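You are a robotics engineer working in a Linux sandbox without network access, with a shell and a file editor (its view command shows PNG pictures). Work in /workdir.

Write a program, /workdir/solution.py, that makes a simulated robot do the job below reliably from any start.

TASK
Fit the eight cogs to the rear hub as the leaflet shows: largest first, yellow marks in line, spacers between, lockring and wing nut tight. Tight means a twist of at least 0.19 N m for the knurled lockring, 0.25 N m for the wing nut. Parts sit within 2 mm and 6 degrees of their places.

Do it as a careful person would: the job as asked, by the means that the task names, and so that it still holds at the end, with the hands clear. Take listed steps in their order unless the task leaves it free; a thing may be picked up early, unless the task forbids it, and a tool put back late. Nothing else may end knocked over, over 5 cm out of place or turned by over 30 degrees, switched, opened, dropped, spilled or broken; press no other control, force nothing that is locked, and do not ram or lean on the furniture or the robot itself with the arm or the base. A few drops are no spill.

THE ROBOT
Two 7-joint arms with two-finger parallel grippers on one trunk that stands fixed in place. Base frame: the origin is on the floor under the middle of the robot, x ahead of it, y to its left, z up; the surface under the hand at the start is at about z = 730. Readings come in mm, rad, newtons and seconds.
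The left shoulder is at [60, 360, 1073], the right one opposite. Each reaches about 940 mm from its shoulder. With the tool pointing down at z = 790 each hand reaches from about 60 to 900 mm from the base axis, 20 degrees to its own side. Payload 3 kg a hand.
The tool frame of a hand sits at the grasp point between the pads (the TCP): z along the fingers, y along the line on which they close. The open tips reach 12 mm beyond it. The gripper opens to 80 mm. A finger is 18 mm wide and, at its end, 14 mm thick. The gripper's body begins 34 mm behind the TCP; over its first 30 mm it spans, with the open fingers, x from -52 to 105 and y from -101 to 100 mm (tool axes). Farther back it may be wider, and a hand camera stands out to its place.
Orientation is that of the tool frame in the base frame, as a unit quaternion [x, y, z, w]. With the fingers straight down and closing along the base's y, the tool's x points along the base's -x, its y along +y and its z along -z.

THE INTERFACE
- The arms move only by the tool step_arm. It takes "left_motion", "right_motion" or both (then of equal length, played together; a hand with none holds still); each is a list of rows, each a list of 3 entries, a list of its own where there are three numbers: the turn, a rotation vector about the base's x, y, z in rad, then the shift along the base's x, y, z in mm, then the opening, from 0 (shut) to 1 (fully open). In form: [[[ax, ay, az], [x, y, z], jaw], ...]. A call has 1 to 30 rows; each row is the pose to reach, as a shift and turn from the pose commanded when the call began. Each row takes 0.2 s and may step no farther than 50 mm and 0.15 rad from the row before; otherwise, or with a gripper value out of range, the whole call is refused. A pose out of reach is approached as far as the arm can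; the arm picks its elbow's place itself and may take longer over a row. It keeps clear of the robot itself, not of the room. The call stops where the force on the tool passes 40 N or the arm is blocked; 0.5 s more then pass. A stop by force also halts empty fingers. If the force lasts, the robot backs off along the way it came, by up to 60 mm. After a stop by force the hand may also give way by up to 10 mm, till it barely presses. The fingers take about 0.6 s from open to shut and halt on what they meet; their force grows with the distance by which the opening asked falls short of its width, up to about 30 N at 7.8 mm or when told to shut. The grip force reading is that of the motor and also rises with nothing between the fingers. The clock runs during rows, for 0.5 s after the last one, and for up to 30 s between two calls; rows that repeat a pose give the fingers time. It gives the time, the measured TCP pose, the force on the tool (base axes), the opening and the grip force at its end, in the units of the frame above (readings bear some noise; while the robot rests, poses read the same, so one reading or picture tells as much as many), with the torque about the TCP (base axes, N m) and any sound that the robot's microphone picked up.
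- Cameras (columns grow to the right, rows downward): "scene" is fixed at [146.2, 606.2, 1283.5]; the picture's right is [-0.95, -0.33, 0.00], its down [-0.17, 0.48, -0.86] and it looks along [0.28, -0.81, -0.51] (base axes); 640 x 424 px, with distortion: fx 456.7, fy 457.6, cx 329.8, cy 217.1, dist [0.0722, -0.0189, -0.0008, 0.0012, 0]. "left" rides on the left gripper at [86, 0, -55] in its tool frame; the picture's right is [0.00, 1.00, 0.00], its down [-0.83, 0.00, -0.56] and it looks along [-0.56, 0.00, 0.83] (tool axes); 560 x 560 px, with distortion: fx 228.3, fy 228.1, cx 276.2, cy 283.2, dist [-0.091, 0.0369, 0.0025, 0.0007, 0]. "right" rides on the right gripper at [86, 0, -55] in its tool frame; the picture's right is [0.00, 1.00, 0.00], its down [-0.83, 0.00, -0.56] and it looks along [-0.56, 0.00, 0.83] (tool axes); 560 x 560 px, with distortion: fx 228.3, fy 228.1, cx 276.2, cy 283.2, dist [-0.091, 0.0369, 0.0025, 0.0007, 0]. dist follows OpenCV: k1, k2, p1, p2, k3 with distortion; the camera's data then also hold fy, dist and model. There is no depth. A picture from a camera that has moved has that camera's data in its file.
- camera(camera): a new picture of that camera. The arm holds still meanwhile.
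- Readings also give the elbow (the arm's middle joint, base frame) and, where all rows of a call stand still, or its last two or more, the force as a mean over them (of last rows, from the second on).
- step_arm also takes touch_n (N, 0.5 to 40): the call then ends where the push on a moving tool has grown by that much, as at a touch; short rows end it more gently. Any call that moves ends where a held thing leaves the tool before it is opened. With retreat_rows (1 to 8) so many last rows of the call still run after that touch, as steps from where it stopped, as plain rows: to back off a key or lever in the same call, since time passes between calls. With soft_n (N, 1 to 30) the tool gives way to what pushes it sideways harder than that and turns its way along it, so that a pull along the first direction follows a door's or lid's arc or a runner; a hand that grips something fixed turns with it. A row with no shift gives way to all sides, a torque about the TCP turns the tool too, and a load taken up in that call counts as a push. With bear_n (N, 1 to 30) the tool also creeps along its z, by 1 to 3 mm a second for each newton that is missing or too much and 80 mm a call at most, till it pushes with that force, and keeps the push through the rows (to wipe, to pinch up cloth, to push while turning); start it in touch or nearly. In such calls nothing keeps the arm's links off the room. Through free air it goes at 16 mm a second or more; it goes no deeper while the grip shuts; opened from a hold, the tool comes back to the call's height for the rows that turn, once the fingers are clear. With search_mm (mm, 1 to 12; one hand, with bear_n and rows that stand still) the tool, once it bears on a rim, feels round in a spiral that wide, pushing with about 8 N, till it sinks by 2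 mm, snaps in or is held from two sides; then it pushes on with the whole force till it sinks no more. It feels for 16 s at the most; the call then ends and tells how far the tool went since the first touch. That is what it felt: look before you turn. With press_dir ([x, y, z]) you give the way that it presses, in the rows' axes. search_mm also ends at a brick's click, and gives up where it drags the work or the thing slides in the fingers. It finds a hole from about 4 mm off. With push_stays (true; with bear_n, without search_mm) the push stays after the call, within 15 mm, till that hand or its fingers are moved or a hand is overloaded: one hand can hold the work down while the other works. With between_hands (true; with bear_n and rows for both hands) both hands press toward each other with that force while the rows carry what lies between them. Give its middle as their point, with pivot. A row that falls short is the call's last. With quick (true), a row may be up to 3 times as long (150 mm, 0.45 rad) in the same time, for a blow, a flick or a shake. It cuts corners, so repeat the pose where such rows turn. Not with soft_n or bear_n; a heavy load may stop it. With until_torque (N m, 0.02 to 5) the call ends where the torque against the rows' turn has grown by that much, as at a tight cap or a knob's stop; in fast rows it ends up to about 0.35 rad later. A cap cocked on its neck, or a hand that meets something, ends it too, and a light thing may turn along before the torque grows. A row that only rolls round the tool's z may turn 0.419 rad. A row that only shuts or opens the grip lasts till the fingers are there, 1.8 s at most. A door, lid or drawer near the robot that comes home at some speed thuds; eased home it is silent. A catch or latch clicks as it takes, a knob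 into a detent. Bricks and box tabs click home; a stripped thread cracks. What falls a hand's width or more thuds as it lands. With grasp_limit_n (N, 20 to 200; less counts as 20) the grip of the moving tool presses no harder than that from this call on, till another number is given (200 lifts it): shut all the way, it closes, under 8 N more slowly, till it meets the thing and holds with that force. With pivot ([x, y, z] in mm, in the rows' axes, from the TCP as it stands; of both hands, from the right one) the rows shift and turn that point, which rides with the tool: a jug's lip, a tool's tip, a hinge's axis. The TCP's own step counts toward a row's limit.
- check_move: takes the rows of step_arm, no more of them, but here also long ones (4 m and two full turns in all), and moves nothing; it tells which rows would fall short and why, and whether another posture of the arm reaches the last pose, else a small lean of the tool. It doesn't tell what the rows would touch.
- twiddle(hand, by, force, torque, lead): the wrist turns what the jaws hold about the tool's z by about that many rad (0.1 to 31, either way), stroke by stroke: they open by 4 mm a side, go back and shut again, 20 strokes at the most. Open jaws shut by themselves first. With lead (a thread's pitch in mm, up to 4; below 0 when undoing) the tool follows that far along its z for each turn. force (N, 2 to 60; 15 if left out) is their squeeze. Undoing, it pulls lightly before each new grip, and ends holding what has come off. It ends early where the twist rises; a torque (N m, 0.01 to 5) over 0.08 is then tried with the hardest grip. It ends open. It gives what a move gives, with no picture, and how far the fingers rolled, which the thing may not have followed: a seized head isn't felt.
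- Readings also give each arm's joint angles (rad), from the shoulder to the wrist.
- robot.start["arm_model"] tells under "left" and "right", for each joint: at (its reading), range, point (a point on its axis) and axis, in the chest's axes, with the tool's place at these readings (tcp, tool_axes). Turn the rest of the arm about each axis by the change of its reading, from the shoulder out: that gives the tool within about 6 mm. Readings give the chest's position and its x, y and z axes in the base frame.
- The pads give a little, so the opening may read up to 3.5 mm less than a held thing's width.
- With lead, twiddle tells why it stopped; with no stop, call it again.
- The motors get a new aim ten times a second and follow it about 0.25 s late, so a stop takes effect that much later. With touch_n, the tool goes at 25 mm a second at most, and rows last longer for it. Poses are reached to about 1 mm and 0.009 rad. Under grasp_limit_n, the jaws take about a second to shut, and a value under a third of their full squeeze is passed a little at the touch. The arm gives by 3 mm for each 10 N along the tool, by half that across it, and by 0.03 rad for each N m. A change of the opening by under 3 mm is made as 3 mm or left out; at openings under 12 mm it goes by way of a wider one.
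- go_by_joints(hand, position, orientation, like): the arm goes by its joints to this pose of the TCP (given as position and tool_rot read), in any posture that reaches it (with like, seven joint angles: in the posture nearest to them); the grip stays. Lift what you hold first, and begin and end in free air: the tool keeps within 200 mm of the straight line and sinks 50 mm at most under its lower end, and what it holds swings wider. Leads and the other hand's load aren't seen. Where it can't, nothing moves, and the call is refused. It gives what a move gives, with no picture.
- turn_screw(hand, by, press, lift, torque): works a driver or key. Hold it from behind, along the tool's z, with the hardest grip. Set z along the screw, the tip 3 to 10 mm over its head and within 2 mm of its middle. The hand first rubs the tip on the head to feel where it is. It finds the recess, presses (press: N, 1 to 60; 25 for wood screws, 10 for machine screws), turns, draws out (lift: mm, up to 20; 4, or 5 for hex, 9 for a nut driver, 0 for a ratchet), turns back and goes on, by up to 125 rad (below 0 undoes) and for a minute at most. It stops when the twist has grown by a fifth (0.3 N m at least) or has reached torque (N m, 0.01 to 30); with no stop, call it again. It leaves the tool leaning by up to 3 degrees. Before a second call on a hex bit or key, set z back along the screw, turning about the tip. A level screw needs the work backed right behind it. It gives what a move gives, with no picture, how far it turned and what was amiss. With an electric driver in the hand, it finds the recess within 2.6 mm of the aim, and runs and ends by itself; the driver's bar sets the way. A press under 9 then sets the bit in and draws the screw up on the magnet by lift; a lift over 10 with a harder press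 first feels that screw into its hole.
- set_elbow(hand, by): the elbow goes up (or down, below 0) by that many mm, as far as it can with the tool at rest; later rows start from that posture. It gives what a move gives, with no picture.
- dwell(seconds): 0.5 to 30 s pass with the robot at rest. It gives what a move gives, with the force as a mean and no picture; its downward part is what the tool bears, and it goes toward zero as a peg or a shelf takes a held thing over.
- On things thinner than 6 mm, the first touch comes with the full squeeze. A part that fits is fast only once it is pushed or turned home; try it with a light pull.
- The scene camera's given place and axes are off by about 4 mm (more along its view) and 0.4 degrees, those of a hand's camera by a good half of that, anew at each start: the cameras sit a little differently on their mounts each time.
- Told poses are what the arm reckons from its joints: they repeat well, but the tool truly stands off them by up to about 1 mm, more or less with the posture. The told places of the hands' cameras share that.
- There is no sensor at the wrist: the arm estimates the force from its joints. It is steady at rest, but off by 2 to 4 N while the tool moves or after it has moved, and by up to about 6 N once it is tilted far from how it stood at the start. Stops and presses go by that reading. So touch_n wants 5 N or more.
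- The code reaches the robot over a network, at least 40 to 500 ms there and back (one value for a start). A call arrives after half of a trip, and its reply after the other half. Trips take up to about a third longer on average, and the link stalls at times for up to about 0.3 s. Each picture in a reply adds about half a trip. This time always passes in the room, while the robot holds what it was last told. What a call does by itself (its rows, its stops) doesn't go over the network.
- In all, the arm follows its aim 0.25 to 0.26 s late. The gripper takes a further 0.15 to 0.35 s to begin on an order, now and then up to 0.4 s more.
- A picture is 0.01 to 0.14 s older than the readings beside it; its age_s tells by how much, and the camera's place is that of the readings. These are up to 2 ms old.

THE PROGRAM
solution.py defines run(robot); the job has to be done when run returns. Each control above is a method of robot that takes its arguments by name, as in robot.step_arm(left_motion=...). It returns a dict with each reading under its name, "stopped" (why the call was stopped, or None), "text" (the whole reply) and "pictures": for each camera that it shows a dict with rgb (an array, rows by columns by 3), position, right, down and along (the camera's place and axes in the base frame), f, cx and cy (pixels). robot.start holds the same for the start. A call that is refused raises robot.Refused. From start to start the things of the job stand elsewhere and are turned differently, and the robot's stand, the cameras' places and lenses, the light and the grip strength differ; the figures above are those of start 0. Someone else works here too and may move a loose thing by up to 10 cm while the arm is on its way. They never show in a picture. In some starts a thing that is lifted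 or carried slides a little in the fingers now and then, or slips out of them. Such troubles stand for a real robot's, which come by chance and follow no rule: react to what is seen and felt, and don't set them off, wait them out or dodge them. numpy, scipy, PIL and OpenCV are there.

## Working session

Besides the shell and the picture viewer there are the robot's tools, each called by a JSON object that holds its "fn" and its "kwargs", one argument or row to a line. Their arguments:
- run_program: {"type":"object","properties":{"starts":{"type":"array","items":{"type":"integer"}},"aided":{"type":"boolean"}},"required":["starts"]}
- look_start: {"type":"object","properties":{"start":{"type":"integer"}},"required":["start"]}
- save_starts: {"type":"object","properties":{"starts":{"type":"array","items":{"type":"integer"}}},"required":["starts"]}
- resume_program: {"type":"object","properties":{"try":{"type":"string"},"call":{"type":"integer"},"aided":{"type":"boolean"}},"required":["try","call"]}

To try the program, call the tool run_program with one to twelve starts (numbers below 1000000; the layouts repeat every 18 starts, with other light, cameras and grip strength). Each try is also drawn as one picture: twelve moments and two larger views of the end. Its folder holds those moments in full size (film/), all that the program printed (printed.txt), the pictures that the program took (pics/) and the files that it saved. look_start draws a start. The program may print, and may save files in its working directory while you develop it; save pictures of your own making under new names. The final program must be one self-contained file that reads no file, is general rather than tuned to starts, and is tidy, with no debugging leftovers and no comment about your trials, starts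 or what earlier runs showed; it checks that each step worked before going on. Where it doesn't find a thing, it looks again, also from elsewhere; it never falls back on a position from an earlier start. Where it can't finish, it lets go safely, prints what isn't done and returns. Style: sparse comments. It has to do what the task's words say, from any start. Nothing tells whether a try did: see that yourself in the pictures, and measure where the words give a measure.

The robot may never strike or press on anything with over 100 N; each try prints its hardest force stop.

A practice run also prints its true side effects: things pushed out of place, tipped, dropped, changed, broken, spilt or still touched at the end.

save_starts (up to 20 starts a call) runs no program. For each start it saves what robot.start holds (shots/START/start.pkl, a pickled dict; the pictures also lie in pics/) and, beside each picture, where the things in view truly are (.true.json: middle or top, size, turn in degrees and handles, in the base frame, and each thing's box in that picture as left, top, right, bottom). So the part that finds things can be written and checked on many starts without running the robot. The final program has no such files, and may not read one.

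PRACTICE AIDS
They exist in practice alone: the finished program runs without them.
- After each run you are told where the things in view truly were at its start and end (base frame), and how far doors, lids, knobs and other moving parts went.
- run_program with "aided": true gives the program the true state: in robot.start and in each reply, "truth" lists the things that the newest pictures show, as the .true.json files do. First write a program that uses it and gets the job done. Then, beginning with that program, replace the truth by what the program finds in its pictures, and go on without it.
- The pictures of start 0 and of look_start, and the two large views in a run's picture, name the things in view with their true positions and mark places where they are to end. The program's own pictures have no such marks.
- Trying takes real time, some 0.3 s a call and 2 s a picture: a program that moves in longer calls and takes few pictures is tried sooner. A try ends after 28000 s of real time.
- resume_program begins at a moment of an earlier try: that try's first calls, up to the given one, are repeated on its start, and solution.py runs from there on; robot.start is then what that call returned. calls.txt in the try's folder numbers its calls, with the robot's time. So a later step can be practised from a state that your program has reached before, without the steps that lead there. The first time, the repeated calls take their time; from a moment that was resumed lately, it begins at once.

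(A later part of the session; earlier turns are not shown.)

```bash
cd /workdir; cat src/a_head.py src/b_vision.py
```

```text
"""Fit eight cogs, their spacers, the lockring, sleeve, washer and wing nut to a rear hub."""
from functools import cached_property, lru_cache
from itertools import product

import cv2
import numpy as np
from scipy.optimize import linear_sum_assignment
from scipy.spatial.transform import Rotation

X, Y, Z = np.eye(3)
UPRIGHT = np.eye(3)
DOWN = np.diag([-1.0, 1.0, -1.0])


def turn(axis, degrees):
    return Rotation.from_rotvec(np.radians(degrees) * np.asarray(axis, float)).as_matrix()


def rotvec(R):
    return Rotation.from_matrix(R).as_rotvec()


def sloping(side, degrees):
    """Axes whose z leans toward a side."""
    return turn(turn(Z, side)[:, 1], degrees)


def angle_between(R, other):
    return np.degrees(np.linalg.norm(rotvec(R @ other.T)))


def aim(yaw, tilt=0.0, roll=0.0):
    """Tool axes: fingers down, with the wrist leaning by tilt toward yaw."""
    return turn(Z, yaw) @ turn(Y, tilt) @ DOWN @ turn(Z, roll)


def unit(v):
    return v / (np.linalg.norm(v, axis=-1, keepdims=True) + 1e-12)


def wrap(degrees, period=360.0):
    return (degrees + period / 2) % period - period / 2


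def heading(v):
    return np.degrees(np.arctan2(v[1], v[0]))


def lean(R):
    return np.degrees(np.arccos(np.clip(R[2, 2], -1, 1)))


def apart(a, b):
    return float(np.hypot(a[0] - b[0], a[1] - b[1]))


def raised(p, z):
    return np.array([p[0], p[1], z], float)


def lattice(*axes):
    return np.array(list(product(*axes)), float)


def span(half, step):
    return np.arange(-half, half + step / 2, step)


class Pose:
    def __init__(self, p, R=UPRIGHT):
        self.p, self.R = np.array(p, float), R

    def __matmul__(self, other):
        return Pose(self.p + self.R @ other.p, self.R @ other.R)

    def inverse(self):
        return Pose(-self.p @ self.R, self.R.T)

    def place(self, points):
        return self.p + np.asarray(points, float) @ self.R.T

    def moved(self, shift):
        return Pose(self.p + shift, self.R)

    @property
    def yaw(self):
        return heading(self.R[:, 0])


# ---------------------------------------------------------------- pictures

BLUE, STEEL, WOOD, YELLOW, RED, BRASS = range(6)
# log(red / blue) and greenness of each colour, less those of the mat
TINTS = np.array([(0, 0.05), (0.47, 0.08), (1.05, 0.2), (2.2, 2.0), (1.3, -1.1), (1.45, 0.9)], np.float32)


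class View:
    """A picture with the pose of its camera."""

    def __init__(self, picture, pose, rgb=None):
        self.picture, self.pose = picture, pose
        self.rgb = picture['rgb'] if rgb is None else rgb
        self.free = np.ones(self.rgb.shape[:2], np.float32)
        self.solids = []
        self.mat = np.zeros(2)

    def project(self, points):
        lens = self.picture
        k1, k2, p1, p2, k3 = lens['dist']
        q = ((points - self.pose.p) @ self.pose.R).astype(np.float32)
        depth = np.maximum(q[..., 2], 1.0)
        x, y = np.clip(q[..., 0] / depth, -3, 3), np.clip(q[..., 1] / depth, -3, 3)
        r2 = x * x + y * y
        gain = 1 + r2 * (k1 + r2 * (k2 + r2 * k3))
        u = lens['f'] * (x * gain + 2 * p1 * x * y + p2 * (r2 + 2 * x * x)) + lens['cx'] - 0.5
        v = lens['fy'] * (y * gain + p1 * (r2 + 2 * y * y) + 2 * p2 * x * y) + lens['cy'] - 0.5
        return np.stack([u, v], -1).astype(np.float32)

    @cached_property
    def tone(self):
        return cv2.GaussianBlur(np.sqrt(self.rgb.astype(np.float32) * 255), (0, 0), 0.7)

    @cached_property
    def grain(self):
        return edge_field(self.tone)

    def sees(self, points):
        """1 where neither the frame, the hand nor a known upright cylinder hides a point."""
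        seen = sample(self.free, self.project(points)[None])[0] > 0.99
        ray = self.pose.p - points
        level = ray[:, :2]
        for centre, radius, low, high in self.solids:
            first, last = (np.clip((z - points[:, 2]) / ray[:, 2], 0, 1) for z in (low, high))
            offset = centre[:2] - points[:, :2]
            t = np.clip((offset * level).sum(1) / ((level * level).sum(1) + 1e-9), first, last)
            gap = np.linalg.norm(offset - t[:, None] * level, axis=1)
            seen &= (gap > radius - 0.3) | (points[:, 2] > high - 0.3)
        return seen.astype(np.float32)

    def blank(self, shape, hole=None):
        """Leave out what lies behind a convex shape, but for a hole through it."""
        cover = np.ones_like(self.free)
        for points, value in ((shape, 0), (hole, 1)):
            if points is not None:
                cv2.fillConvexPoly(cover, cv2.convexHull(np.round(self.project(points)).astype(np.int32)), value)
        self.free *= cover

    def tints(self, points):
        return tint(sample(self.tone, self.project(points)[None]))[0]

    def lightness(self, points):
        return np.median(sample(self.tone, self.project(points)[None])[0].mean(1)) + 1

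    def shows(self, colour, points):
        """For each point, whether it has that colour."""
        return colour_of(self.tints(points) - self.mat) == colour

    def share(self, colour, points):
        seen = self.sees(points)
        return float(self.shows(colour, points) @ seen / max(seen.sum(), 0.25 * len(seen)))


def tint(tone):
    red, green, blue = np.moveaxis(np.log(tone * tone / 255 + 3), -1, 0)
    return np.stack([red - blue, 3 * (green - (red + blue) / 2)], -1)


def colour_of(tints):
    return np.argmin([((tints - known) ** 2).sum(-1) for known in TINTS], 0)


def sample(image, uv, how=cv2.INTER_LINEAR):
    uv = np.asarray(uv, np.float32)
    return cv2.remap(image, uv[..., 0], uv[..., 1], how, borderMode=cv2.BORDER_CONSTANT)


def edge_field(tone, floor=4.0):
    """Edge direction as a doubled angle, near length 1 on any clear edge."""
    gx, gy = cv2.Sobel(tone, -1, 1, 0, scale=0.125), cv2.Sobel(tone, -1, 0, 1, scale=0.125)
    xx, yy, xy = (cv2.GaussianBlur(np.einsum('ijk,ijk->ij', a, b), (0, 0), 0.8)
                  for a, b in ((gx, gx), (gy, gy), (gx, gy)))
    return np.dstack([xx - yy, 2 * xy]) / (xx + yy + floor ** 2)[..., None]


class Outline:
    """Edges of a model: points, tangents (material on the left), the wall under each, and round shafts."""

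    def __init__(self, points, tangents, wall=0.0, shafts=()):
        self.points, self.tangents, self.shafts = points, tangents, tuple(shafts)
        self.wall = np.zeros(len(points)) + wall

    def __add__(self, other):
        return Outline(np.vstack([self.points, other.points]), np.vstack([self.tangents, other.tangents]),
                       np.hstack([self.wall, other.wall]), self.shafts + other.shafts)

    def thinned(self, count):
        step = 1 + len(self.points) // count
        return Outline(self.points[::step], self.tangents[::step], self.wall[::step], self.shafts)

    def lifted(self, by):
        return Outline(self.points + by * Z, self.tangents, self.wall,
                       [(radius, low + by, high + by) for radius, low, high in self.shafts])

    def at(self, pose, view):
        whole, eye = self, pose.inverse().place(view.pose.p)
        for (radius, low, high), side in product(self.shafts, (-1, 1)):
            graze = np.degrees(np.arccos(min(radius / np.hypot(eye[0], eye[1]), 1)))
            foot = turn(Z, heading(eye) + side * graze)[:, 0] * radius
            whole += line(foot + low * Z, foot + high * Z, int(high - low) // 2 + 2)
        return Outline(pose.place(whole.points), whole.tangents @ pose.R.T, whole.wall)


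def join(outlines):
    return sum(outlines[1:], outlines[0])


def shaft(radius, low, high):
    return Outline(np.zeros((0, 3)), np.zeros((0, 3)), shafts=[(radius, low, high)])


def arc(radius, angles, z=0.0, wall=0.0, hole=False):
    """Edge at radius(angle), or at a fixed radius, round the z axis."""
    def point(a):
        r = radius(a) if callable(radius) else radius
        return np.stack([r * np.cos(a), r * np.sin(a), z + 0 * a], -1)
    return Outline(point(angles), unit(point(angles + 1e-4) - point(angles - 1e-4)) * (-1 if hole else 1), wall)


def circle(radius, z=0.0, wall=0.0, hole=False):
    return arc(radius, np.linspace(0, 2 * np.pi, int(16 + 2.5 * radius), endpoint=False), z, wall, hole)


def line(a, b, count, wall=0.0):
    a, b = np.array(a, float), np.array(b, float)
    return Outline(np.linspace(a, b, count), np.tile(unit(b - a), (count, 1)), wall)


def trace(view, outline, up):
    """Where an outline lies in a picture: pixels, normals and how far each can be trusted."""
    uv = view.project(outline.points)
    along = unit(view.project(outline.points + 0.3 * outline.tangents) - uv)
    sight = view.pose.p - outline.points
    facing = np.maximum((np.cross(outline.tangents, up) * sight).sum(1), 0)
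    wall = facing * outline.wall * view.picture['f'] / (sight * sight).sum(1)
    trust = 1 / (1 + (wall / 0.5) ** 2) + 0.4 * np.clip((wall - 3) / 2, 0, 1)
    return uv, np.stack([along[:, 1], -along[:, 0]], 1), trust * view.sees(outline.points)


def doubled(normal):
    return np.stack([normal[:, 0] ** 2 - normal[:, 1] ** 2, 2 * normal[:, 0] * normal[:, 1]], 1)


def match(view, outline, pose, shifts):
    """For each shift of the pose, how much of the outline lies near edges of the right direction."""
    placed = outline.at(pose, view)
    _, normal, trust = trace(view, placed, pose.R[:, 2])
    found = sample(view.grain, view.project(placed.points + shifts[:, None]))
    return np.einsum('snk,nk->s', found, doubled(normal) * trust[:, None]) / max(trust.sum(), 0.2 * len(trust))


def hunt(views, outline, poses, shifts):
    """The best of all shifts of all poses."""
    sparse = outline.thinned(150)
    scores = np.array([sum(match(view, sparse, pose, shifts) for view in views) for pose in poses])
    i, k = np.unravel_index(scores.argmax(), scores.shape)
    return poses[i].moved(shifts[k])


def nearest_edges(view, uv, normal, reach):
    steps = span(reach + 1, 0.25)
    across = np.stack([-normal[:, 1], normal[:, 0]], 1)
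    profile = sum(sample(view.tone, (uv + k * across)[:, None] + steps[:, None] * normal[:, None], cv2.INTER_CUBIC)
                  for k in (-0.7, 0, 0.7)) / 3
    slope = np.linalg.norm(profile[:, 4:] - profile[:, :-4], axis=2)
    before, here, after = slope[:, :-2], slope[:, 1:-1], slope[:, 2:]
    steps = steps[3:-3]
    peaks = np.where((here >= before) & (here > after), here, 0)
    best = np.arange(len(uv)), np.argmax(peaks * np.exp(-0.5 * (steps / reach) ** 2), 1)
    bend = np.minimum(before[best] - 2 * here[best] + after[best], -1e-6)
    return steps[best[1]] + 0.25 * np.clip(0.5 * (before[best] - after[best]) / bend, -1, 1), peaks[best]


def agreement(view, outline, pose):
    """The share of the outline that lies right on edges of the picture."""
    uv, normal, trust = trace(view, outline.at(pose, view), pose.R[:, 2])
    gap, _ = nearest_edges(view, uv, normal, 1.5)
    along = np.clip(1.5 * (sample(view.grain, uv[None])[0] * doubled(normal)).sum(1), 0, 1)
    return float(trust @ (along * np.exp(-(gap / 0.8) ** 2)) / max(trust.sum(), 0.2 * len(trust)))


def fit(views, outline, pose, slack, reaches=(3, 2, 1.5, 1.5)):
    """Pull a pose onto the edges. slack: how far it may be off in x, y, z (mm) and about them (degrees)."""
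    slack = np.array(slack, float) + 1e-4
    gone = np.zeros(6)
    for reach in reaches:
        slopes, gaps, weights = [], [], []
        for view in views:
            placed = outline.at(pose, view)
            moves = list(np.eye(3)) + [np.radians(np.cross(axis, placed.points - pose.p)) for axis in np.eye(3)]
            uv, normal, trust = trace(view, placed, pose.R[:, 2])
            gap, strength = nearest_edges(view, uv, normal, reach)
            slopes.append(np.stack([((view.project(placed.points + 0.2 * move) - uv) * normal).sum(1) / 0.2
                                    for move in moves], 1))
            gaps.append(gap)
            weights.append(trust * np.minimum(strength / 10, 1) ** 2)
        slopes, gaps, weights = np.vstack(slopes), np.hstack(gaps), np.hstack(weights)
        step = np.zeros(6)
        for power in (1, 1, 2, 2, 2):
            weighed = slopes.T * (weights / (1 + ((gaps - slopes @ step) / (0.3 * reach)) ** 2) ** power)
            step = np.linalg.solve(weighed @ slopes + np.diag(slack ** -2), weighed @ gaps - gone / slack ** 2)
        gone += step
        pose = Pose(pose.p + step[:3], Rotation.from_rotvec(np.radians(step[3:])).as_matrix() @ pose.R)
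    return pose


def finger_outline(width):
    edges = []
    for side in (-1, 1):
        def at(x, y, z):
            return x, side * (width / 2 + y), z
        edges += [line(at(8.75, 9.4, -4), at(8.75, 9.4, 9), 24), line(at(8.75, 14.6, -4), at(8.75, 14.6, 9), 12),
                  line(at(8.75, 10.2, 10), at(8.75, 13.8, 10), 10), line(at(8.75, 17, -7), at(8.75, 26, -20.2), 12),
                  line(at(7, 8.5, -5.5), at(-7, 8.5, -5.5), 24)]
    return join(edges)


class Eye:
    """A hand camera, set right on its mount by the look of the hand's own fingers."""

    def __init__(self, picture, tool):
        axes = np.array([picture['right'], picture['down'], picture['along']], float).T
        self.told = self.mount = tool.inverse() @ Pose(picture['position'], Rotation.from_matrix(axes).as_matrix())
        self.mat = np.zeros(2)

    def calibrate(self, pictures, width):
        view = View(pictures[0], self.told, np.mean([p['rgb'] for p in pictures], 0))
        fingers = finger_outline(width)
        shifts = lattice(span(6, 0.75), span(6, 0.75), span(12, 1.5)) @ self.told.R.T
        seen = fit([view], fingers, hunt([view], fingers, [Pose([0, 0, 0])], shifts), (9, 9, 9, 0, 0, 0))
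        self.mount = self.told.moved(-seen.p)

    def view(self, picture, tool, width):
        view = View(picture, tool @ self.mount)
        view.mat = self.mat
        view.free[:4] = view.free[-4:] = view.free[:, :4] = view.free[:, -4:] = 0
        shapes = [lattice((-25, 25), span(100, 25), (-36, -60))]
        for side in (-1, 1):
            tip, neck, knee = (lattice((-9.5, 9.5), side * (width / 2 + np.array(y)), z) for y, z in
                               (((-0.5, 15.5), (-6.5, 11)), ((8, 17), (-5,)), ((14, 28), (-21, -36))))
            shapes += [tip, np.vstack([neck, knee])]
        for shape in shapes:
            view.blank(tool.place(shape))
        return view
```

```bash
cd /workdir; cat src/c_parts.py
```

```text
# ---------------------------------------------------------------- parts

TABLE = 730.0
MAT = TABLE + 9
BLOCK_TOP = TABLE + 23
FLANGE_TOP = TABLE + 98.5
FIRST_SEAT = TABLE + 105
FREEHUB_TOP = TABLE + 140.5
AXLE_TOP = TABLE + 176.5
OPEN = 80.0
CLEAR = 0.42  # the least quality of a sighting that counts
WORKSPACE = ((200, 800), (-620, 480))
TOOTH = ((0, 1.2, 1.5, 2.0, 2.5, 3.0, 3.5, 4.0, 4.5, 5.0, 5.5, 6.4),
         (1.45, 1.45, 0.8, -0.3, -1.4, -2.27, -2.9, -3.55, -3.9, -4.05, -4.17, -4.25))


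class Part:
    """A ring with its origin in the middle. stand and seat: its height on the tray and on the hub."""
    teeth = 0
    holds = ((0, 9.0),)  # lean of the hand, and height of the TCP over the middle
    stroke = 0.0  # of threaded parts: rad to a stroke
    plain = 0.3  # the least quality with which it counts as seen on the hub

    def __init__(self, name, radius, bore, height, colour, stand, seat):
        self.name, self.radius, self.bore, self.height, self.colour = name, radius, bore, height, colour
        self.stand, self.seat = stand, seat
        self.width, self.splined = 2 * radius, bore > 15
        self.rims = (bore, radius)
        self.face = (bore + radius) / 2
        self.entry = (FREEHUB_TOP if bore > 8 else AXLE_TOP) + height / 2
        self.outline = circle(radius, height / 2, height) + circle(bore, height / 2, height, hole=True)
        if height > 5:
            self.outline += shaft(radius, 2 - height / 2, height / 2 - 1)

    def edges(self, pose):
        return self.outline

    def spins(self, pose):
        """The turns about the upright that a search has to tell apart."""
        return [0]

    def face_on(self, view, pose):
        """The pose, turned about its axis to what the picture shows."""
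        return pose

    def looks_right(self, view, pose):
        return view.share(self.colour, pose.place(circle(self.face, self.height / 2).points))

    def lit_inside(self, view, pose):
        """1 if the middle is as light as the face, as with a peg in it; 0 if it is a dark bore."""
        middle, face = (view.lightness(pose.place(circle(r, self.height / 2).points)) for r in (2.5, self.face))
        return np.clip((middle / face - 0.62) / 0.22, 0, 1)

    def quality(self, view, pose):
        edges = self.edges(pose)
        shape = (agreement(view, edges, pose) + match(view, edges, pose, np.zeros((1, 3)))[0]) / 2
        return shape * min(1.0, 0.2 + self.looks_right(view, pose))

    def guesses(self, views, area, z, fallen):
        spots = ring_spots(views, area, z + self.height / 2, self.rims, self.colour, self.face)
        return [Pose(raised(xy, z)) for xy in spots]

    def grip_yaws(self, pose):
        return pose.yaw + np.arange(0, 360, 15)

    def support(self, pose):
        """What it lies on in the tray, as upright cylinders (middle, radius, top)."""
        return []

    def bulk(self, pose):
        return [(pose.p, self.radius, pose.p[2] + self.height / 2)]


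def bearing(view, colour, pose, radii, z, order=1):
    """Turn about the pose's axis toward a patch of colour, and the share of a circle that the patch takes."""
    angles = np.radians(np.arange(0, 360, 3))
    points = pose.place(np.vstack([arc(r, angles, z).points for r in radii]))
    phase = np.tile(np.exp(1j * order * angles), len(radii))
    mean = np.mean(phase * view.shows(colour, points) * view.sees(points))
    return np.degrees(np.angle(mean)) / order, abs(mean)


class Cog(Part):
    """x runs along the yellow mark."""

    def __init__(self, teeth, seat):
        radius, pitch = 6.35 / np.sin(np.pi / teeth), 2 * np.pi / teeth
        super().__init__(f'{teeth}-tooth cog', radius + 1.45, 16.5, 1.6, STEEL, TABLE + 32, seat)
        self.teeth, self.width = teeth, 2 * self.radius * np.cos(np.radians(10))
        self.rims, self.face = (16.5,), 19.0
        self.holds = ((0, -8.8),) if self.width > OPEN else ((34, 7.5),) if seat < FREEHUB_TOP - 7 else ((0, 8.3),)

        def rim(a):
            return radius + np.interp(abs(wrap(a - np.pi / 2, pitch)) * radius, *TOOTH)
        flank = np.array([0.5, 1.75, 2.2, 2.7, 3.3, 4.2, 5.2]) / radius
        flank = np.hstack([-flank[::-1], flank, pitch / 2])
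        splines = np.arange(9)[:, None] * 40.0
        self.outline = (arc(rim, (np.pi / 2 + np.arange(teeth)[:, None] * pitch + flank).ravel(), 0.8, 1.6)
                        + arc(16, np.radians(splines + [-3, 3]).ravel(), 0.8, 1.6, hole=True)
                        + arc(17, np.radians(splines + [14, 20, 26]).ravel(), 0.8, 1.6, hole=True))
        self.outline.points[:, :2] *= 1.025  # bright steel looks a little larger than it is

    def spins(self, pose):
        return np.arange(-3, 4) * 360 / self.teeth / 7

    def yellowness(self, view, pose):
        """How yellow the face is toward each tooth's turn, against the rest of it."""
        angles = np.arange(self.teeth) * 2 * np.pi / self.teeth
        points = pose.place(np.vstack([arc(r, angles, 0.8).points for r in np.linspace(18, self.radius - 6.5, 4)]))
        green = view.tints(points)[:, 1].reshape(4, -1)
        return ((green - np.median(green)) * view.sees(points).reshape(4, -1)).mean(0)

    def face_on(self, view, pose):
        yellow = self.yellowness(view, pose)
        return Pose(pose.p, pose.R @ turn(Z, yellow.argmax() * 360 / self.teeth)) if yellow.max() > 0.15 else pose

    def grip_yaws(self, pose):
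        return pose.yaw + np.arange(0, 360, 10 if self.width > OPEN else 20)

    def support(self, pose):
        return [(pose.p, 20, pose.p[2] - 1), (pose.p, 15, pose.p[2] + 5)]


class Spacer(Part):
    """On the tray, x runs along the bar that it lies on."""

    def __init__(self, number, seat):
        super().__init__(f'spacer {number}', 21, 17.5, 3, RED, TABLE + 26.5, seat)
        self.holds = ((34, 7.5),) if seat < FREEHUB_TOP - 7 else ((0, 7.8),)

    def face_on(self, view, pose):
        return Pose(pose.p, pose.R @ turn(Z, bearing(view, WOOD, pose, (9, 12), -1.5, 2)[0]))

    def support(self, pose):
        return [(p, 7, pose.p[2] - 1.5) for p in pose.place(lattice((-17, -6, 6, 17), [0], [0]))]


class Lockring(Part):
    """Once it is tight, the pads slide on its knurl, and off it in a long stroke."""
    holds = ((0, 9.5),)
    stroke, late_stroke, clear, lowest, twist, running = 4.6, 1.45, 52, TABLE + 153.7, 0.2, {}


class Sleeve(Part):
    """It stands, or it lies with x up."""
    holds = ((20, 10.0), (34, 10.0), (50, 10.0), (0, 9.0))
    ends = np.radians(np.arange(-70, 71, 10))
    on_side = arc(9, ends, 9) + arc(9, ends, -9) + shaft(9, -8, 8) + shaft(9, -7, 7)

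    def edges(self, pose):
        return self.on_side if toppled(pose) else self.outline

    def spins(self, pose):
        return np.arange(0, 180, 10) if toppled(pose) else [0]

    def looks_right(self, view, pose):
        if toppled(pose):
            back = pose.place(np.vstack([arc(9, self.ends[3:-3], z).points for z in (-4, 0, 4)]))
            shading = np.linalg.norm(sample(view.grain, view.project(back)[None])[0], axis=1) * view.sees(back)
            return view.share(STEEL, back) * min(shading.mean() / 0.55, 1) ** 2 - 0.3
        on_tray = pose.p[2] < BLOCK_TOP + 12
        return super().looks_right(view, pose) - on_tray * self.lit_inside(view, pose)

    def guesses(self, views, area, z, fallen):
        spots = ring_spots(views, area, z, (9.5, 10.5), STEEL, 4.0) if fallen else []
        return super().guesses(views, area, z, fallen) + [Pose(raised(xy, z), turn(Y, -90)) for xy in spots]

    def grip_yaws(self, pose):
        return heading(pose.R[:, 2]) + np.array([0, 180]) if toppled(pose) else super().grip_yaws(pose)


class Washer(Part):
    holds = ((0, 4.0), (20, 5.0))
    plain = 0.56  # the top of the sleeve looks much like it

    def looks_right(self, view, pose):
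        steel = super().looks_right(view, pose)
        if abs(pose.p[2] - MAT) < 4:
            return steel - view.share(WOOD, pose.place(circle(2.5, 1).points))
        return steel * (self.lit_inside(view, pose) if abs(pose.p[2] - self.stand) < 4 else 1)

    def support(self, pose):
        return [(pose.p, 7, pose.p[2] + 5)]


class WingNut(Part):
    """x runs along the wings."""
    holds = ((0, 8.5), (20, 11.0), (34, 11.0))
    stroke, late_stroke, clear, lowest, twist = np.pi, np.pi, 68, TABLE + 177, 0.36
    running = {'rate': 0.15, 'until_torque': 0.42}

    def face_on(self, view, pose):
        return Pose(pose.p, pose.R @ turn(Z, bearing(view, BRASS, pose, (15, 18, 21, 24), 9, 2)[0]))

    def grip_yaws(self, pose):
        return pose.yaw + np.array([0, 180])

    def bulk(self, pose):
        return [(p, 10, pose.p[2] + 16) for p in pose.place(lattice((-18, 0, 18), [0], [0]))]


def toppled(pose):
    return lean(pose.R) > 60


def askew(pose):
    return 6 < lean(pose.R) <= 60


COGS = [Cog(teeth, FIRST_SEAT + 4.6 * k) for k, teeth in enumerate((21, 19, 17, 16, 15, 14, 13, 12))]
SPACERS = [Spacer(k + 1, FIRST_SEAT + 2.3 + 4.6 * k) for k in range(7)]
LOCKRING = Lockring('lockring', 20.3, 10.2, 14, STEEL, MAT + 7, TABLE + 142)
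SLEEVE = Sleeve('sleeve', 9, 5.1, 18, STEEL, MAT + 9, TABLE + 151.5)
WASHER = Washer('washer', 11, 5.2, 2, STEEL, TABLE + 22, TABLE + 161.5)
NUT = WingNut('wing nut', 10, 5, 12, BRASS, MAT + 6, TABLE + 168.5)
ORDER = [part for pair in zip(COGS, SPACERS) for part in pair] + [COGS[-1], LOCKRING, SLEEVE, WASHER, NUT]

# the hub's frame: origin on top of the freehub, x toward its yellow stripe
BLOCK = join([line(raised(a, BLOCK_TOP - FREEHUB_TOP), raised(b, BLOCK_TOP - FREEHUB_TOP), 28) for a, b in
              (((-45, -56), (-45, 56)), ((45, -56), (45, 56)), ((-41, 60), (41, 60)), ((-41, -60), (41, -60)))])
SPINDLE = (circle(14.25, 0, 10, hole=True) + circle(16.6, 0, 30) + circle(8, 2.5, 10) + shaft(17, -30, -1)
           + circle(4.3, AXLE_TOP - FREEHUB_TOP) + circle(4.3, AXLE_TOP - FREEHUB_TOP) + shaft(5, 4, 34))
HUB = BLOCK + SPINDLE + circle(29, FLANGE_TOP - FREEHUB_TOP, 3)


# ---------------------------------------------------------------- finding things

def around(p, reach):
    return (int(p[0] - reach), int(p[0] + reach)), (int(p[1] - reach), int(p[1] + reach))


def overlap(area, other, margin=0):
    return tuple((max(a, c - margin), min(b, d + margin)) for (a, b), (c, d) in zip(area, other))


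def plan(view, area, z):
    """The picture redrawn from above at height z, one pixel to the millimetre, and where it is valid."""
    xs, ys = np.meshgrid(*(np.arange(*side, dtype=np.float32) for side in area), indexing='ij')
    uv = view.project(np.dstack([xs, ys, np.full_like(xs, z)]))
    return sample(view.tone, uv, cv2.INTER_CUBIC), cv2.erode(sample(view.free, uv), np.ones((5, 5)))


def ring_map(views, area, z, rims, colour=None, face=0.0):
    """How well circles at height z, with a colour at the radius face, fit round each point of an area."""
    steps = span(int(max(*rims, face)) + 3, 1.0)
    offset = steps + 1j * steps[:, None]

    def band(radii):
        weight = sum(np.exp(-0.5 * ((abs(offset) - r) / 0.7) ** 2) for r in radii)
        return (weight / weight.sum()).astype(np.float32)
    want = (band(rims) * np.exp(2j * np.angle(offset))).astype(np.complex64)
    field = seen = painted = 0
    for view in views:
        tone, valid = plan(view, area, z)
        field += edge_field(tone) * valid[..., None]
        seen += valid
        painted += valid if colour is None else valid * (colour_of(tint(tone) - view.mat) == colour)
    count = np.maximum(cv2.filter2D(seen, -1, band(rims)) + 0.3, 1)
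    edges = cv2.filter2D(field[..., 0], -1, want.real) + cv2.filter2D(field[..., 1], -1, want.imag)
    return edges / count * np.minimum(0.1 + cv2.filter2D(painted, -1, band([face])) / count, 1)


def peaks(score, area, count, floor):
    tops = np.argwhere((score == cv2.dilate(score, np.ones((11, 11)))) & (score > floor))
    return tops[np.argsort(-score[tuple(tops.T)])][:count] + [area[0][0], area[1][0]]


def in_sight(view, p, radius):
    return view.sees(p + circle(radius).points).mean()


def best_view(views, p, radius):
    return max(views, key=lambda view: in_sight(view, p, radius) ** 2 / np.linalg.norm(view.pose.p - p))


def pin_down(view, part, pose, reach=3.0):
    """How well a part shows near a guess at the right height, and its pose."""
    axis = Z if toppled(pose) else pose.R[:, 2]
    turns = [Pose(pose.p, turn(axis, spin) @ pose.R) for spin in part.spins(pose)]
    pose = hunt([view], part.edges(pose), turns, lattice(span(reach, 1), span(reach, 1), [0]))
    pose = fit([view], part.edges(pose), pose, (3, 3, 0, 0, 0, 5 if len(turns) > 1 else 0))
    pose = part.face_on(view, pose)
    return part.quality(view, pose), pose


def tumbled(views, part, groups, shifts):
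    """Quality and pose of a ring at any slope, from two views. Each group of guesses gets its own try."""
    found = []
    for guesses in groups:
        turns = [Pose(pose.p, pose.R @ turn(Z, spin)) for pose in guesses for spin in part.spins(pose)]
        pose = hunt(views, part.outline, turns, shifts)
        pose = fit(views, part.outline, pose, (2, 2, 3, 6, 6, 4 * bool(part.teeth)), (4, 3, 3, 2, 2, 1.5, 1.5))
        weights = np.array([in_sight(view, pose.p, part.radius) * max(unit(view.pose.p - pose.p) @ pose.R[:, 2], 0.05)
                            for view in views])
        quality = weights @ [part.quality(view, pose) for view in views] / max(weights.sum(), 0.8)
        found.append((quality, part.face_on(views[weights.argmax()], pose)))
    return max(found, key=lambda sighting: sighting[0])


def leaning(views, part, p):
    """A ring that leans on something near p."""
    up = np.mean([view.pose.p for view in views], 0) - p
    slopes = ((12, 0), (22, -15), (22, 15), (32, -15), (32, 15))
    groups = [[Pose(p, sloping(side + off, angle)) for angle, off in slopes] for side in range(0, 360, 60)]
    shifts = lattice(span(1.5, 1.5), span(1.5, 1.5), span(13.5, 3)) @ [X, Y, up / up[2]]
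    return tumbled(views, part, [[Pose(p)], *groups], shifts)


def hanging(views, part, hub):
    """A ring round the axle that lies on the freehub, or hangs over its edge."""
    def hung(side, angle):
        out = min(part.bore * np.cos(np.radians(angle)) - 5, 0.6 * angle) * turn(Z, side)[:, 0]
        return Pose(raised(hub.p + out, part.entry - angle / 9), sloping(side, angle) @ hub.R)
    groups = [[hung(side + off, angle) for angle in (0, 10, 20, 30, 39, 48) for off in (-15, 0, 15)]
              for side in range(0, 360, 45)]
    return tumbled(views, part, groups, lattice(*[span(1.2, 1.2)] * 3))


@lru_cache(maxsize=8)
def ring_spots(views, area, z, rims, colour, face):
    return peaks(ring_map(views, area, z, rims, colour, face), area, 10, 0.12)


def sightings(views, part, area, fallen):
    """Quality and pose of whatever looks like the part, on its stand or fallen onto something."""
    heights = {part.stand} | {floor + part.height / 2 for floor in (MAT, TABLE, BLOCK_TOP) if fallen}
    guesses = [(best_view(views, pose.p, part.radius), pose)
               for z in heights for pose in part.guesses(tuple(views), area, z, fallen)]
    found = [pin_down(view, part, pose) for view, pose in guesses if in_sight(view, pose.p, part.radius) > 0.55]
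    if fallen and part.splined and len(views) > 1:
        aslant = [leaning(views, part, pose.p) for pose in part.guesses(tuple(views), area, MAT + 14, fallen)[:7]]
        found += [(quality - 0.04, pose) for quality, pose in aslant if askew(pose) or pose.p[2] > part.stand + 4]
    return found


def allot(claims):
    """Settle claims of (quality, part, pose) so that each spot goes to one part."""
    spots, table = [], {}
    for quality, part, pose in sorted(claims, key=lambda claim: -claim[0]):
        same = [k for k, (p, radius) in enumerate(spots) if apart(p, pose.p) < (12 if askew(pose) else radius)]
        if not same:
            spots.append((pose.p, 12 if askew(pose) else max(part.radius, 14)))
        table.setdefault((ORDER.index(part), same[0] if same else len(spots) - 1), (quality, pose))
    worth = np.zeros((len(ORDER), len(spots)))
    for cell, (quality, _) in table.items():
        worth[cell] = quality - CLEAR / 2
    return {ORDER[cell[0]]: table[cell] for cell in zip(*linear_sum_assignment(-worth)) if cell in table}


def hub_spot(views, area):
    score = sum(ring_map(views, area, z, rims) for z, rims in
                ((FLANGE_TOP, (29,)), (FREEHUB_TOP, (14.25, 16.75)), (AXLE_TOP, (4.3,)), (TABLE + 47, (29,))))
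    return raised(peaks(score, area, 1, -np.inf)[0], FREEHUB_TOP)


def hub_edges(mounted, coarse=False):
    edges = HUB if coarse else SPINDLE
    return join([edges] + [part.outline.lifted(part.seat - FREEHUB_TOP) for part in mounted[-3:]
                           if coarse or part.seat > FREEHUB_TOP])


def hub_solids(hub, mounted):
    fixed = [(29, TABLE + 44, TABLE + 47), (11, TABLE + 47, FLANGE_TOP), (29, FLANGE_TOP - 3, FLANGE_TOP),
             (16.5, FLANGE_TOP, FREEHUB_TOP), (4.9, FREEHUB_TOP, AXLE_TOP - 0.5)]
    fitted = [(part.radius - (3 if part.teeth else 0), part.seat - part.height / 2, part.seat + part.height / 2)
              for part in mounted]
    return [(hub.p, *solid) for solid in fixed + fitted]


def mat_area(views):
    blue = 0
    for view in views:
        tone, valid = plan(view, WORKSPACE, MAT)
        blue += valid * (colour_of(tint(tone) - view.mat) == BLUE)
    patches, labels = cv2.connectedComponents(cv2.morphologyEx(np.uint8(blue > 0.5), cv2.MORPH_OPEN, np.ones((9, 9))))
    if patches < 2:
        return WORKSPACE
    inside = np.argwhere(labels == 1 + np.bincount(labels.ravel())[1:].argmax()) + [WORKSPACE[0][0], WORKSPACE[1][0]]
    return tuple(map(tuple, np.percentile(inside, (0.2, 99.8), axis=0).T.astype(int).tolist()))


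def leaflet_foot(views, mat):
    """For places along y, the x at which the bare table behind the mat ends."""
    (_, edge), (first, last) = mat
    area = ((edge + 12, edge + 150), (first, last))
    covered = 0
    for view in views:
        tone, valid = plan(view, area, TABLE)
        covered += valid * np.where(colour_of(tint(tone) - view.mat) == WOOD, -1, 1)
    covered = cv2.blur(np.float32(covered >= 0), (15, 9)) > 0.6
    covered[-1] = True
    foot = cv2.erode(np.float32(covered.argmax(0))[None], np.ones((1, 41)))[0]
    return np.arange(first, last), edge + 10 + foot


def mat_tint(views, centre):
    points = np.vstack([raised(centre, MAT) + circle(radius).points for radius in (75, 90, 105)])
    return np.median(np.vstack([view.tints(points)[view.sees(points) > 0] for view in views]), 0)
```

```bash
cd /workdir; cat src/d_arm.py src/e_plan.py
```

```text
# ---------------------------------------------------------------- arms

CRUISE = TABLE + 220
FOLDED, STRETCHED = 228.0, 698.0  # the wrist's least and greatest distance from the shoulder
STILL = (np.zeros(3), np.zeros(3))


class Setback(Exception):
    """A step that didn't work."""


class Missing(Setback):
    """A part that is nowhere on the tray."""


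def lean_and_yaw(R):
    swing = unit(np.cross(-Z, R[:, 2])) * np.arccos(np.clip(-R[2, 2], -1, 1))
    return swing, heading((Rotation.from_rotvec(-swing).as_matrix() @ R @ DOWN)[:, 0])


class Arm:
    def __init__(self, robot, side):
        self.robot, self.side, self.reply = robot, side, robot.start
        self.sign = 1 if side == 'left' else -1
        self.shoulder = np.array([60.0, 360 * self.sign, 1073])
        self.roll_range = robot.start['arm_model'][side]['range'][6]
        self.jaw = OPEN
        self.eye = Eye(robot.start['pictures'][side], self.tool)

    def reading(self, name):
        return np.array(self.reply[f'{self.side}_{name}'], float)

    @property
    def tool(self):
        return Pose(self.reading('position'), Rotation.from_quat(self.reading('tool_rot')).as_matrix())

    @property
    def width(self):
        return float(self.reading('width'))

    @property
    def joints(self):
        return self.reading('joint angles')

    def picture(self):
        return self.robot.camera(camera=self.side)['pictures'][self.side]

    def look(self):
        return self.eye.view(self.picture(), self.tool, self.width)

    def outward(self, p):
        return unit((p - self.shoulder) * [1, 1, 0])

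    def stretch(self, p, R):
        """How far the wrist is from the shoulder."""
        return np.linalg.norm(p - 207 * R[..., 2] - 88 * self.outward(p) - self.shoulder, axis=-1)

    def eased(self, p, R):
        """Tool axes, leaned outward as far as the wrist needs to stay off the shoulder."""
        for _ in range(4):
            lack = np.maximum(FOLDED - self.stretch(p, R), 0)[..., None]
            R = Rotation.from_rotvec(np.cross(Z, self.outward(p)) * lack / 207).as_matrix() @ R
        return R

    def drawn_in(self, pose):
        """The pose, or the nearest one that the arm reaches with ease."""
        return pose.moved(-max(self.stretch(pose.p, pose.R) - STRETCHED + 15, 0) * self.outward(pose.p))

    def wrist_roll(self, pose):
        """About where the last joint stands for a pose, in degrees."""
        swing, yaw = lean_and_yaw(pose.R)
        upright = self.sign * (self.unwound(yaw) - heading(pose.p - self.shoulder))
        return upright - 55 * min(np.linalg.norm(swing) / 0.6, 1)

    def unwound(self, yaw):
        return wrap(yaw + 30 * self.sign) - 30 * self.sign

    def way(self, goal, unwind):
        """Places and axes from here to a goal, turning the way round that the last joint allows."""
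        start = self.tool
        (swing, yaw), (last_swing, last_yaw) = lean_and_yaw(start.R), lean_and_yaw(goal.R)
        by_joint = heading(start.p - self.shoulder) + self.sign * np.degrees(self.joints[6])
        yaw = by_joint + wrap(yaw - by_joint)
        twist = wrap(last_yaw - yaw)
        if unwind or abs(twist) > 20:
            twist = self.unwound(last_yaw) - yaw
        t = np.linspace(0, 1, 120)[:, None]
        places = start.p + t * (goal.p - start.p)
        axes = (Rotation.from_rotvec(swing + t * (last_swing - swing))
                * Rotation.from_rotvec(np.radians(yaw + t * twist) * Z)).as_matrix() @ DOWN
        return places, self.eased(places, axes)

    def play(self, steps, **options):
        """Run steps of (turn, shift); False if they were stopped."""
        rows = [[by.tolist(), shift.tolist(), min(self.jaw / OPEN, 1.0)] for by, shift in steps]
        self.reply = self.robot.step_arm(**{f'{self.side}_motion': rows}, **options)
        if 'left the tool' in (self.reply['stopped'] or ''):
            raise Setback('it slipped out of the fingers')
        return not self.reply['stopped']

    def move(self, goal, pace=45.0, rest=0, unwind=False, **options):
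        """Go straight to a pose, pace mm to the row; False if stopped on the way."""
        for _ in range(4):
            start = self.tool
            places, axes = self.way(goal, unwind)
            path = np.vstack([np.zeros(6), np.hstack([rotvec(axes @ start.R.T), places - start.p])])
            turns, shifts = (np.linalg.norm(np.diff(half, axis=0), axis=1) for half in (path[:, :3], path[:, 3:]))
            due = np.hstack([0, np.cumsum(np.maximum(turns / 0.14, shifts / pace) + 1e-9)])
            until = due[due <= 20][-1]
            marks = np.linspace(0, until, int(np.ceil(until)) + 1)[1:]
            steps = [(row[:3], row[3:]) for row in np.stack([np.interp(marks, due, column) for column in path.T], 1)]
            if not self.play(steps + steps[-1:] * rest, **options):
                return False
            if until == due[-1]:
                break
        return True

    def reach(self, goal, pace=45.0, rest=0, unwind=False):
        if not self.move(goal, pace, rest, unwind) or np.linalg.norm(self.tool.p - goal.p) > 8:
            raise Setback('the arm was held up')

    def settle(self, goal):
        if np.linalg.norm(self.tool.p - goal.p) > 0.3:
            self.move(goal, rest=1)

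    def rise(self, z, pace=45.0):
        if self.tool.p[2] < z - 2:
            self.reach(Pose(raised(self.tool.p, z), self.tool.R), pace)

    def travel(self, goal, pace=45.0):
        """Go to a pose over the top of everything and come to rest there."""
        far = apart(goal.p, self.tool.p) > 25 or angle_between(goal.R, self.tool.R) > 17
        low = goal.p[2] < CRUISE - 25
        if far:
            self.rise(np.clip(goal.p[2], CRUISE - 20, CRUISE), pace)
        if far and low:
            self.reach(Pose(raised(goal.p, CRUISE), goal.R), pace, unwind=True)
        self.reach(goal, pace, rest=2, unwind=far and not low)

    def touch(self, goal, pace=5.0):
        """Go to a pose gently; how far short of it the tool stopped."""
        self.move(goal, pace, touch_n=8)
        return float(np.linalg.norm(self.tool.p - goal.p))

    def grip(self, jaw, **options):
        self.jaw = min(jaw, OPEN)
        self.play([STILL] * 3, **options)

    def shut(self):
        self.grip(0, grasp_limit_n=20)
        self.grip(0, grasp_limit_n=200)

    def let_go(self, jaw):
        """Open the fingers; the twist that they held, which is free of the wrist's drift this way."""
        before = self.reading('wrist_torque')[2]
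        self.grip(jaw)
        return before - self.reading('wrist_torque')[2]

    def feel(self):
        """Feel for the fit and push down as far as it goes."""
        self.play([STILL] * 3, bear_n=5, search_mm=3, press_dir=[0, 0, -1])

    def roll(self, by, jaw, rate=0.41, sink=0.0, **options):
        """Set the jaws, then roll about the upright, clockwise from above; False if stopped."""
        self.jaw = jaw
        return self.play([(-t * by * Z, -t * sink * Z) for t in np.linspace(0, 1, int(abs(by) / rate) + 2)], **options)

    def roll_left(self):
        """How far the wrist can still roll clockwise."""
        low, high = self.roll_range
        return (self.joints[6] - low if self.sign > 0 else high - self.joints[6]) - 0.15


# ---------------------------------------------------------------- choosing a grip

LEAFLET_SLOPE = np.radians(65)


def filled(boxes, step):
    return np.vstack([lattice(*(np.linspace(a, b, int(abs(b - a) / step) + 2) for a, b in box)) for box in boxes])


PALM = filled([((-20, 20), (-101, 101), (-34, -106)), ((-27, 27), (-45, 45), (-42, -106)),
               ((-52, -27), (-16, 16), (-45, -80)), ((27, 75), (-12, 12), (-55, -90)),
               ((75, 105), (-22, 22), (-50, -81)), ((-40, 40), (-40, 40), (-110, -180))], 13)


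@lru_cache
def finger_points(shut, opened):
    boxes = [((-9, 9), (side * (shut / 2 + near), side * (opened / 2 + far)), z) for side in (-1, 1)
             for near, far, z in ((0, 14.6, (-5.5, 12)), (9, 20, (-13, -6)), (15, 27, (-34, -20)))]
    return filled(boxes, 6)


def level(v):
    return unit(v * [1, 1, 0])


def behind(R):
    """The level direction from the TCP away from the hand's camera."""
    return level(-R[:, 0] - R[:, 2])


class Grip:
    """A way to take a part: the tool's pose, the opening, and the level shift to come in from."""

    def __init__(self, arm, part, pose, yaw, hold, slide=0.0):
        tilt, rise = hold
        self.arm, self.choice = arm, (yaw - pose.yaw, hold, slide)
        self.jaw = min(part.width + 15, OPEN)
        self.fingers = finger_points(min(part.width, 75), self.jaw)
        slope = sloping(heading(pose.R[:, 2]), lean(pose.R)) if askew(pose) else UPRIGHT
        p, wanted = pose.p + slope @ (rise * Z + tilt / 24 * turn(Z, yaw)[:, 0]), slope @ aim(yaw, tilt)
        R = arm.eased(p, wanted)
        self.bend = angle_between(R, wanted) + max(lean(wanted @ DOWN) - max(tilt, 36), 0)
        floor = min(MAT, pose.p[2] - (part.radius if toppled(pose) else part.height / 2))
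        self.tool = Pose(raised(p, max(p[2], floor + 0.5 - (self.fingers @ R[2]).min())), R)
        self.slide = slide * slope @ behind(slope.T @ R)
        self.held = self.tool.inverse() @ pose
        if toppled(pose) and self.held.R[0, 2] < 0:
            self.held.R = self.held.R @ turn(X, 180)

    def likeness(self, other):
        """0 for another way of holding, 1 for the same way, 3 if from the same side too."""
        same = self.arm is other.arm and self.choice[1:] == other.choice[1:]
        return same * (3 if angle_between(self.tool.R, other.tool.R) < 12 else 1)

    def gaps(self, solids, leaflet):
        """How near the hand comes to each solid, to the mat, and to the leaflet that leans back behind the mat."""
        shifts = [share * self.slide for share in ((0, 0.5, 1) if self.slide.any() else (0,))]
        palm, fingers = (np.vstack([self.tool.place(body) + by for by in shifts]) for body in (PALM, self.fingers))
        points = np.vstack([palm, fingers])
        before = np.interp(points[:, 1], *leaflet) - points[:, 0]
        off_leaflet = before * np.sin(LEAFLET_SLOPE) + (points[:, 2] - TABLE) * np.cos(LEAFLET_SLOPE)
        gaps = [palm[:, 2].min() - MAT, off_leaflet.min()]
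        for centre, radius, top in solids:
            low = points[points[:, 2] < top + 10]
            if len(low) and apart(centre, self.tool.p) < 220:
                gaps.append(np.maximum(np.hypot(*(low[:, :2] - centre[:2]).T) - radius, low[:, 2] - top).min())
        return np.array(gaps)


def grips(arm, part, pose):
    flat = toppled(pose) or pose.p[2] < MAT + 4 and not askew(pose)
    holds = ((0, 0.0),) if flat else part.holds + ((0, 7.0),) * (askew(pose) and part.holds[0][0] > 0)
    slides = (36, -36) if part.width > OPEN else (22, -22) if part.width > OPEN - 5 else (0,)
    yaws = [yaw for yaw in part.grip_yaws(pose) if flat or abs(turn(Z, yaw)[:, 1] @ pose.R[:, 2]) < 0.18]
    return [Grip(arm, part, pose, yaw, hold, slide) for hold, yaw, slide in product(holds, yaws, slides)]


def over_hub(arm, part, held, hub, z):
    """The tool pose that holds a part level over the hub, with its middle at height z."""
    swing, yaw = lean_and_yaw(held.R.T)
    wanted = 90 * arm.sign if np.linalg.norm(swing) > 0.25 else 0
    return Pose(raised(hub.p, z), turn(Z, hub.yaw if part.teeth else wanted - yaw)) @ held.inverse()


def strain(arm, tool):
    """How awkward a pose is for an arm."""
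    swing, yaw = lean_and_yaw(tool.R)
    roll = arm.wrist_roll(tool)
    easy = 85 * arm.sign if np.linalg.norm(swing) > 0.25 else 0
    far = max(apart(tool.p, arm.shoulder) - 680, 0) / 10
    taut = np.interp(arm.stretch(tool.p, tool.R) - STRETCHED, (-25, -2, 3), (0, 5, 100))
    return (wrap(yaw - easy) / 45) ** 2 / 2 + max(roll - 95, -185 - roll, 0) + far + taut
```

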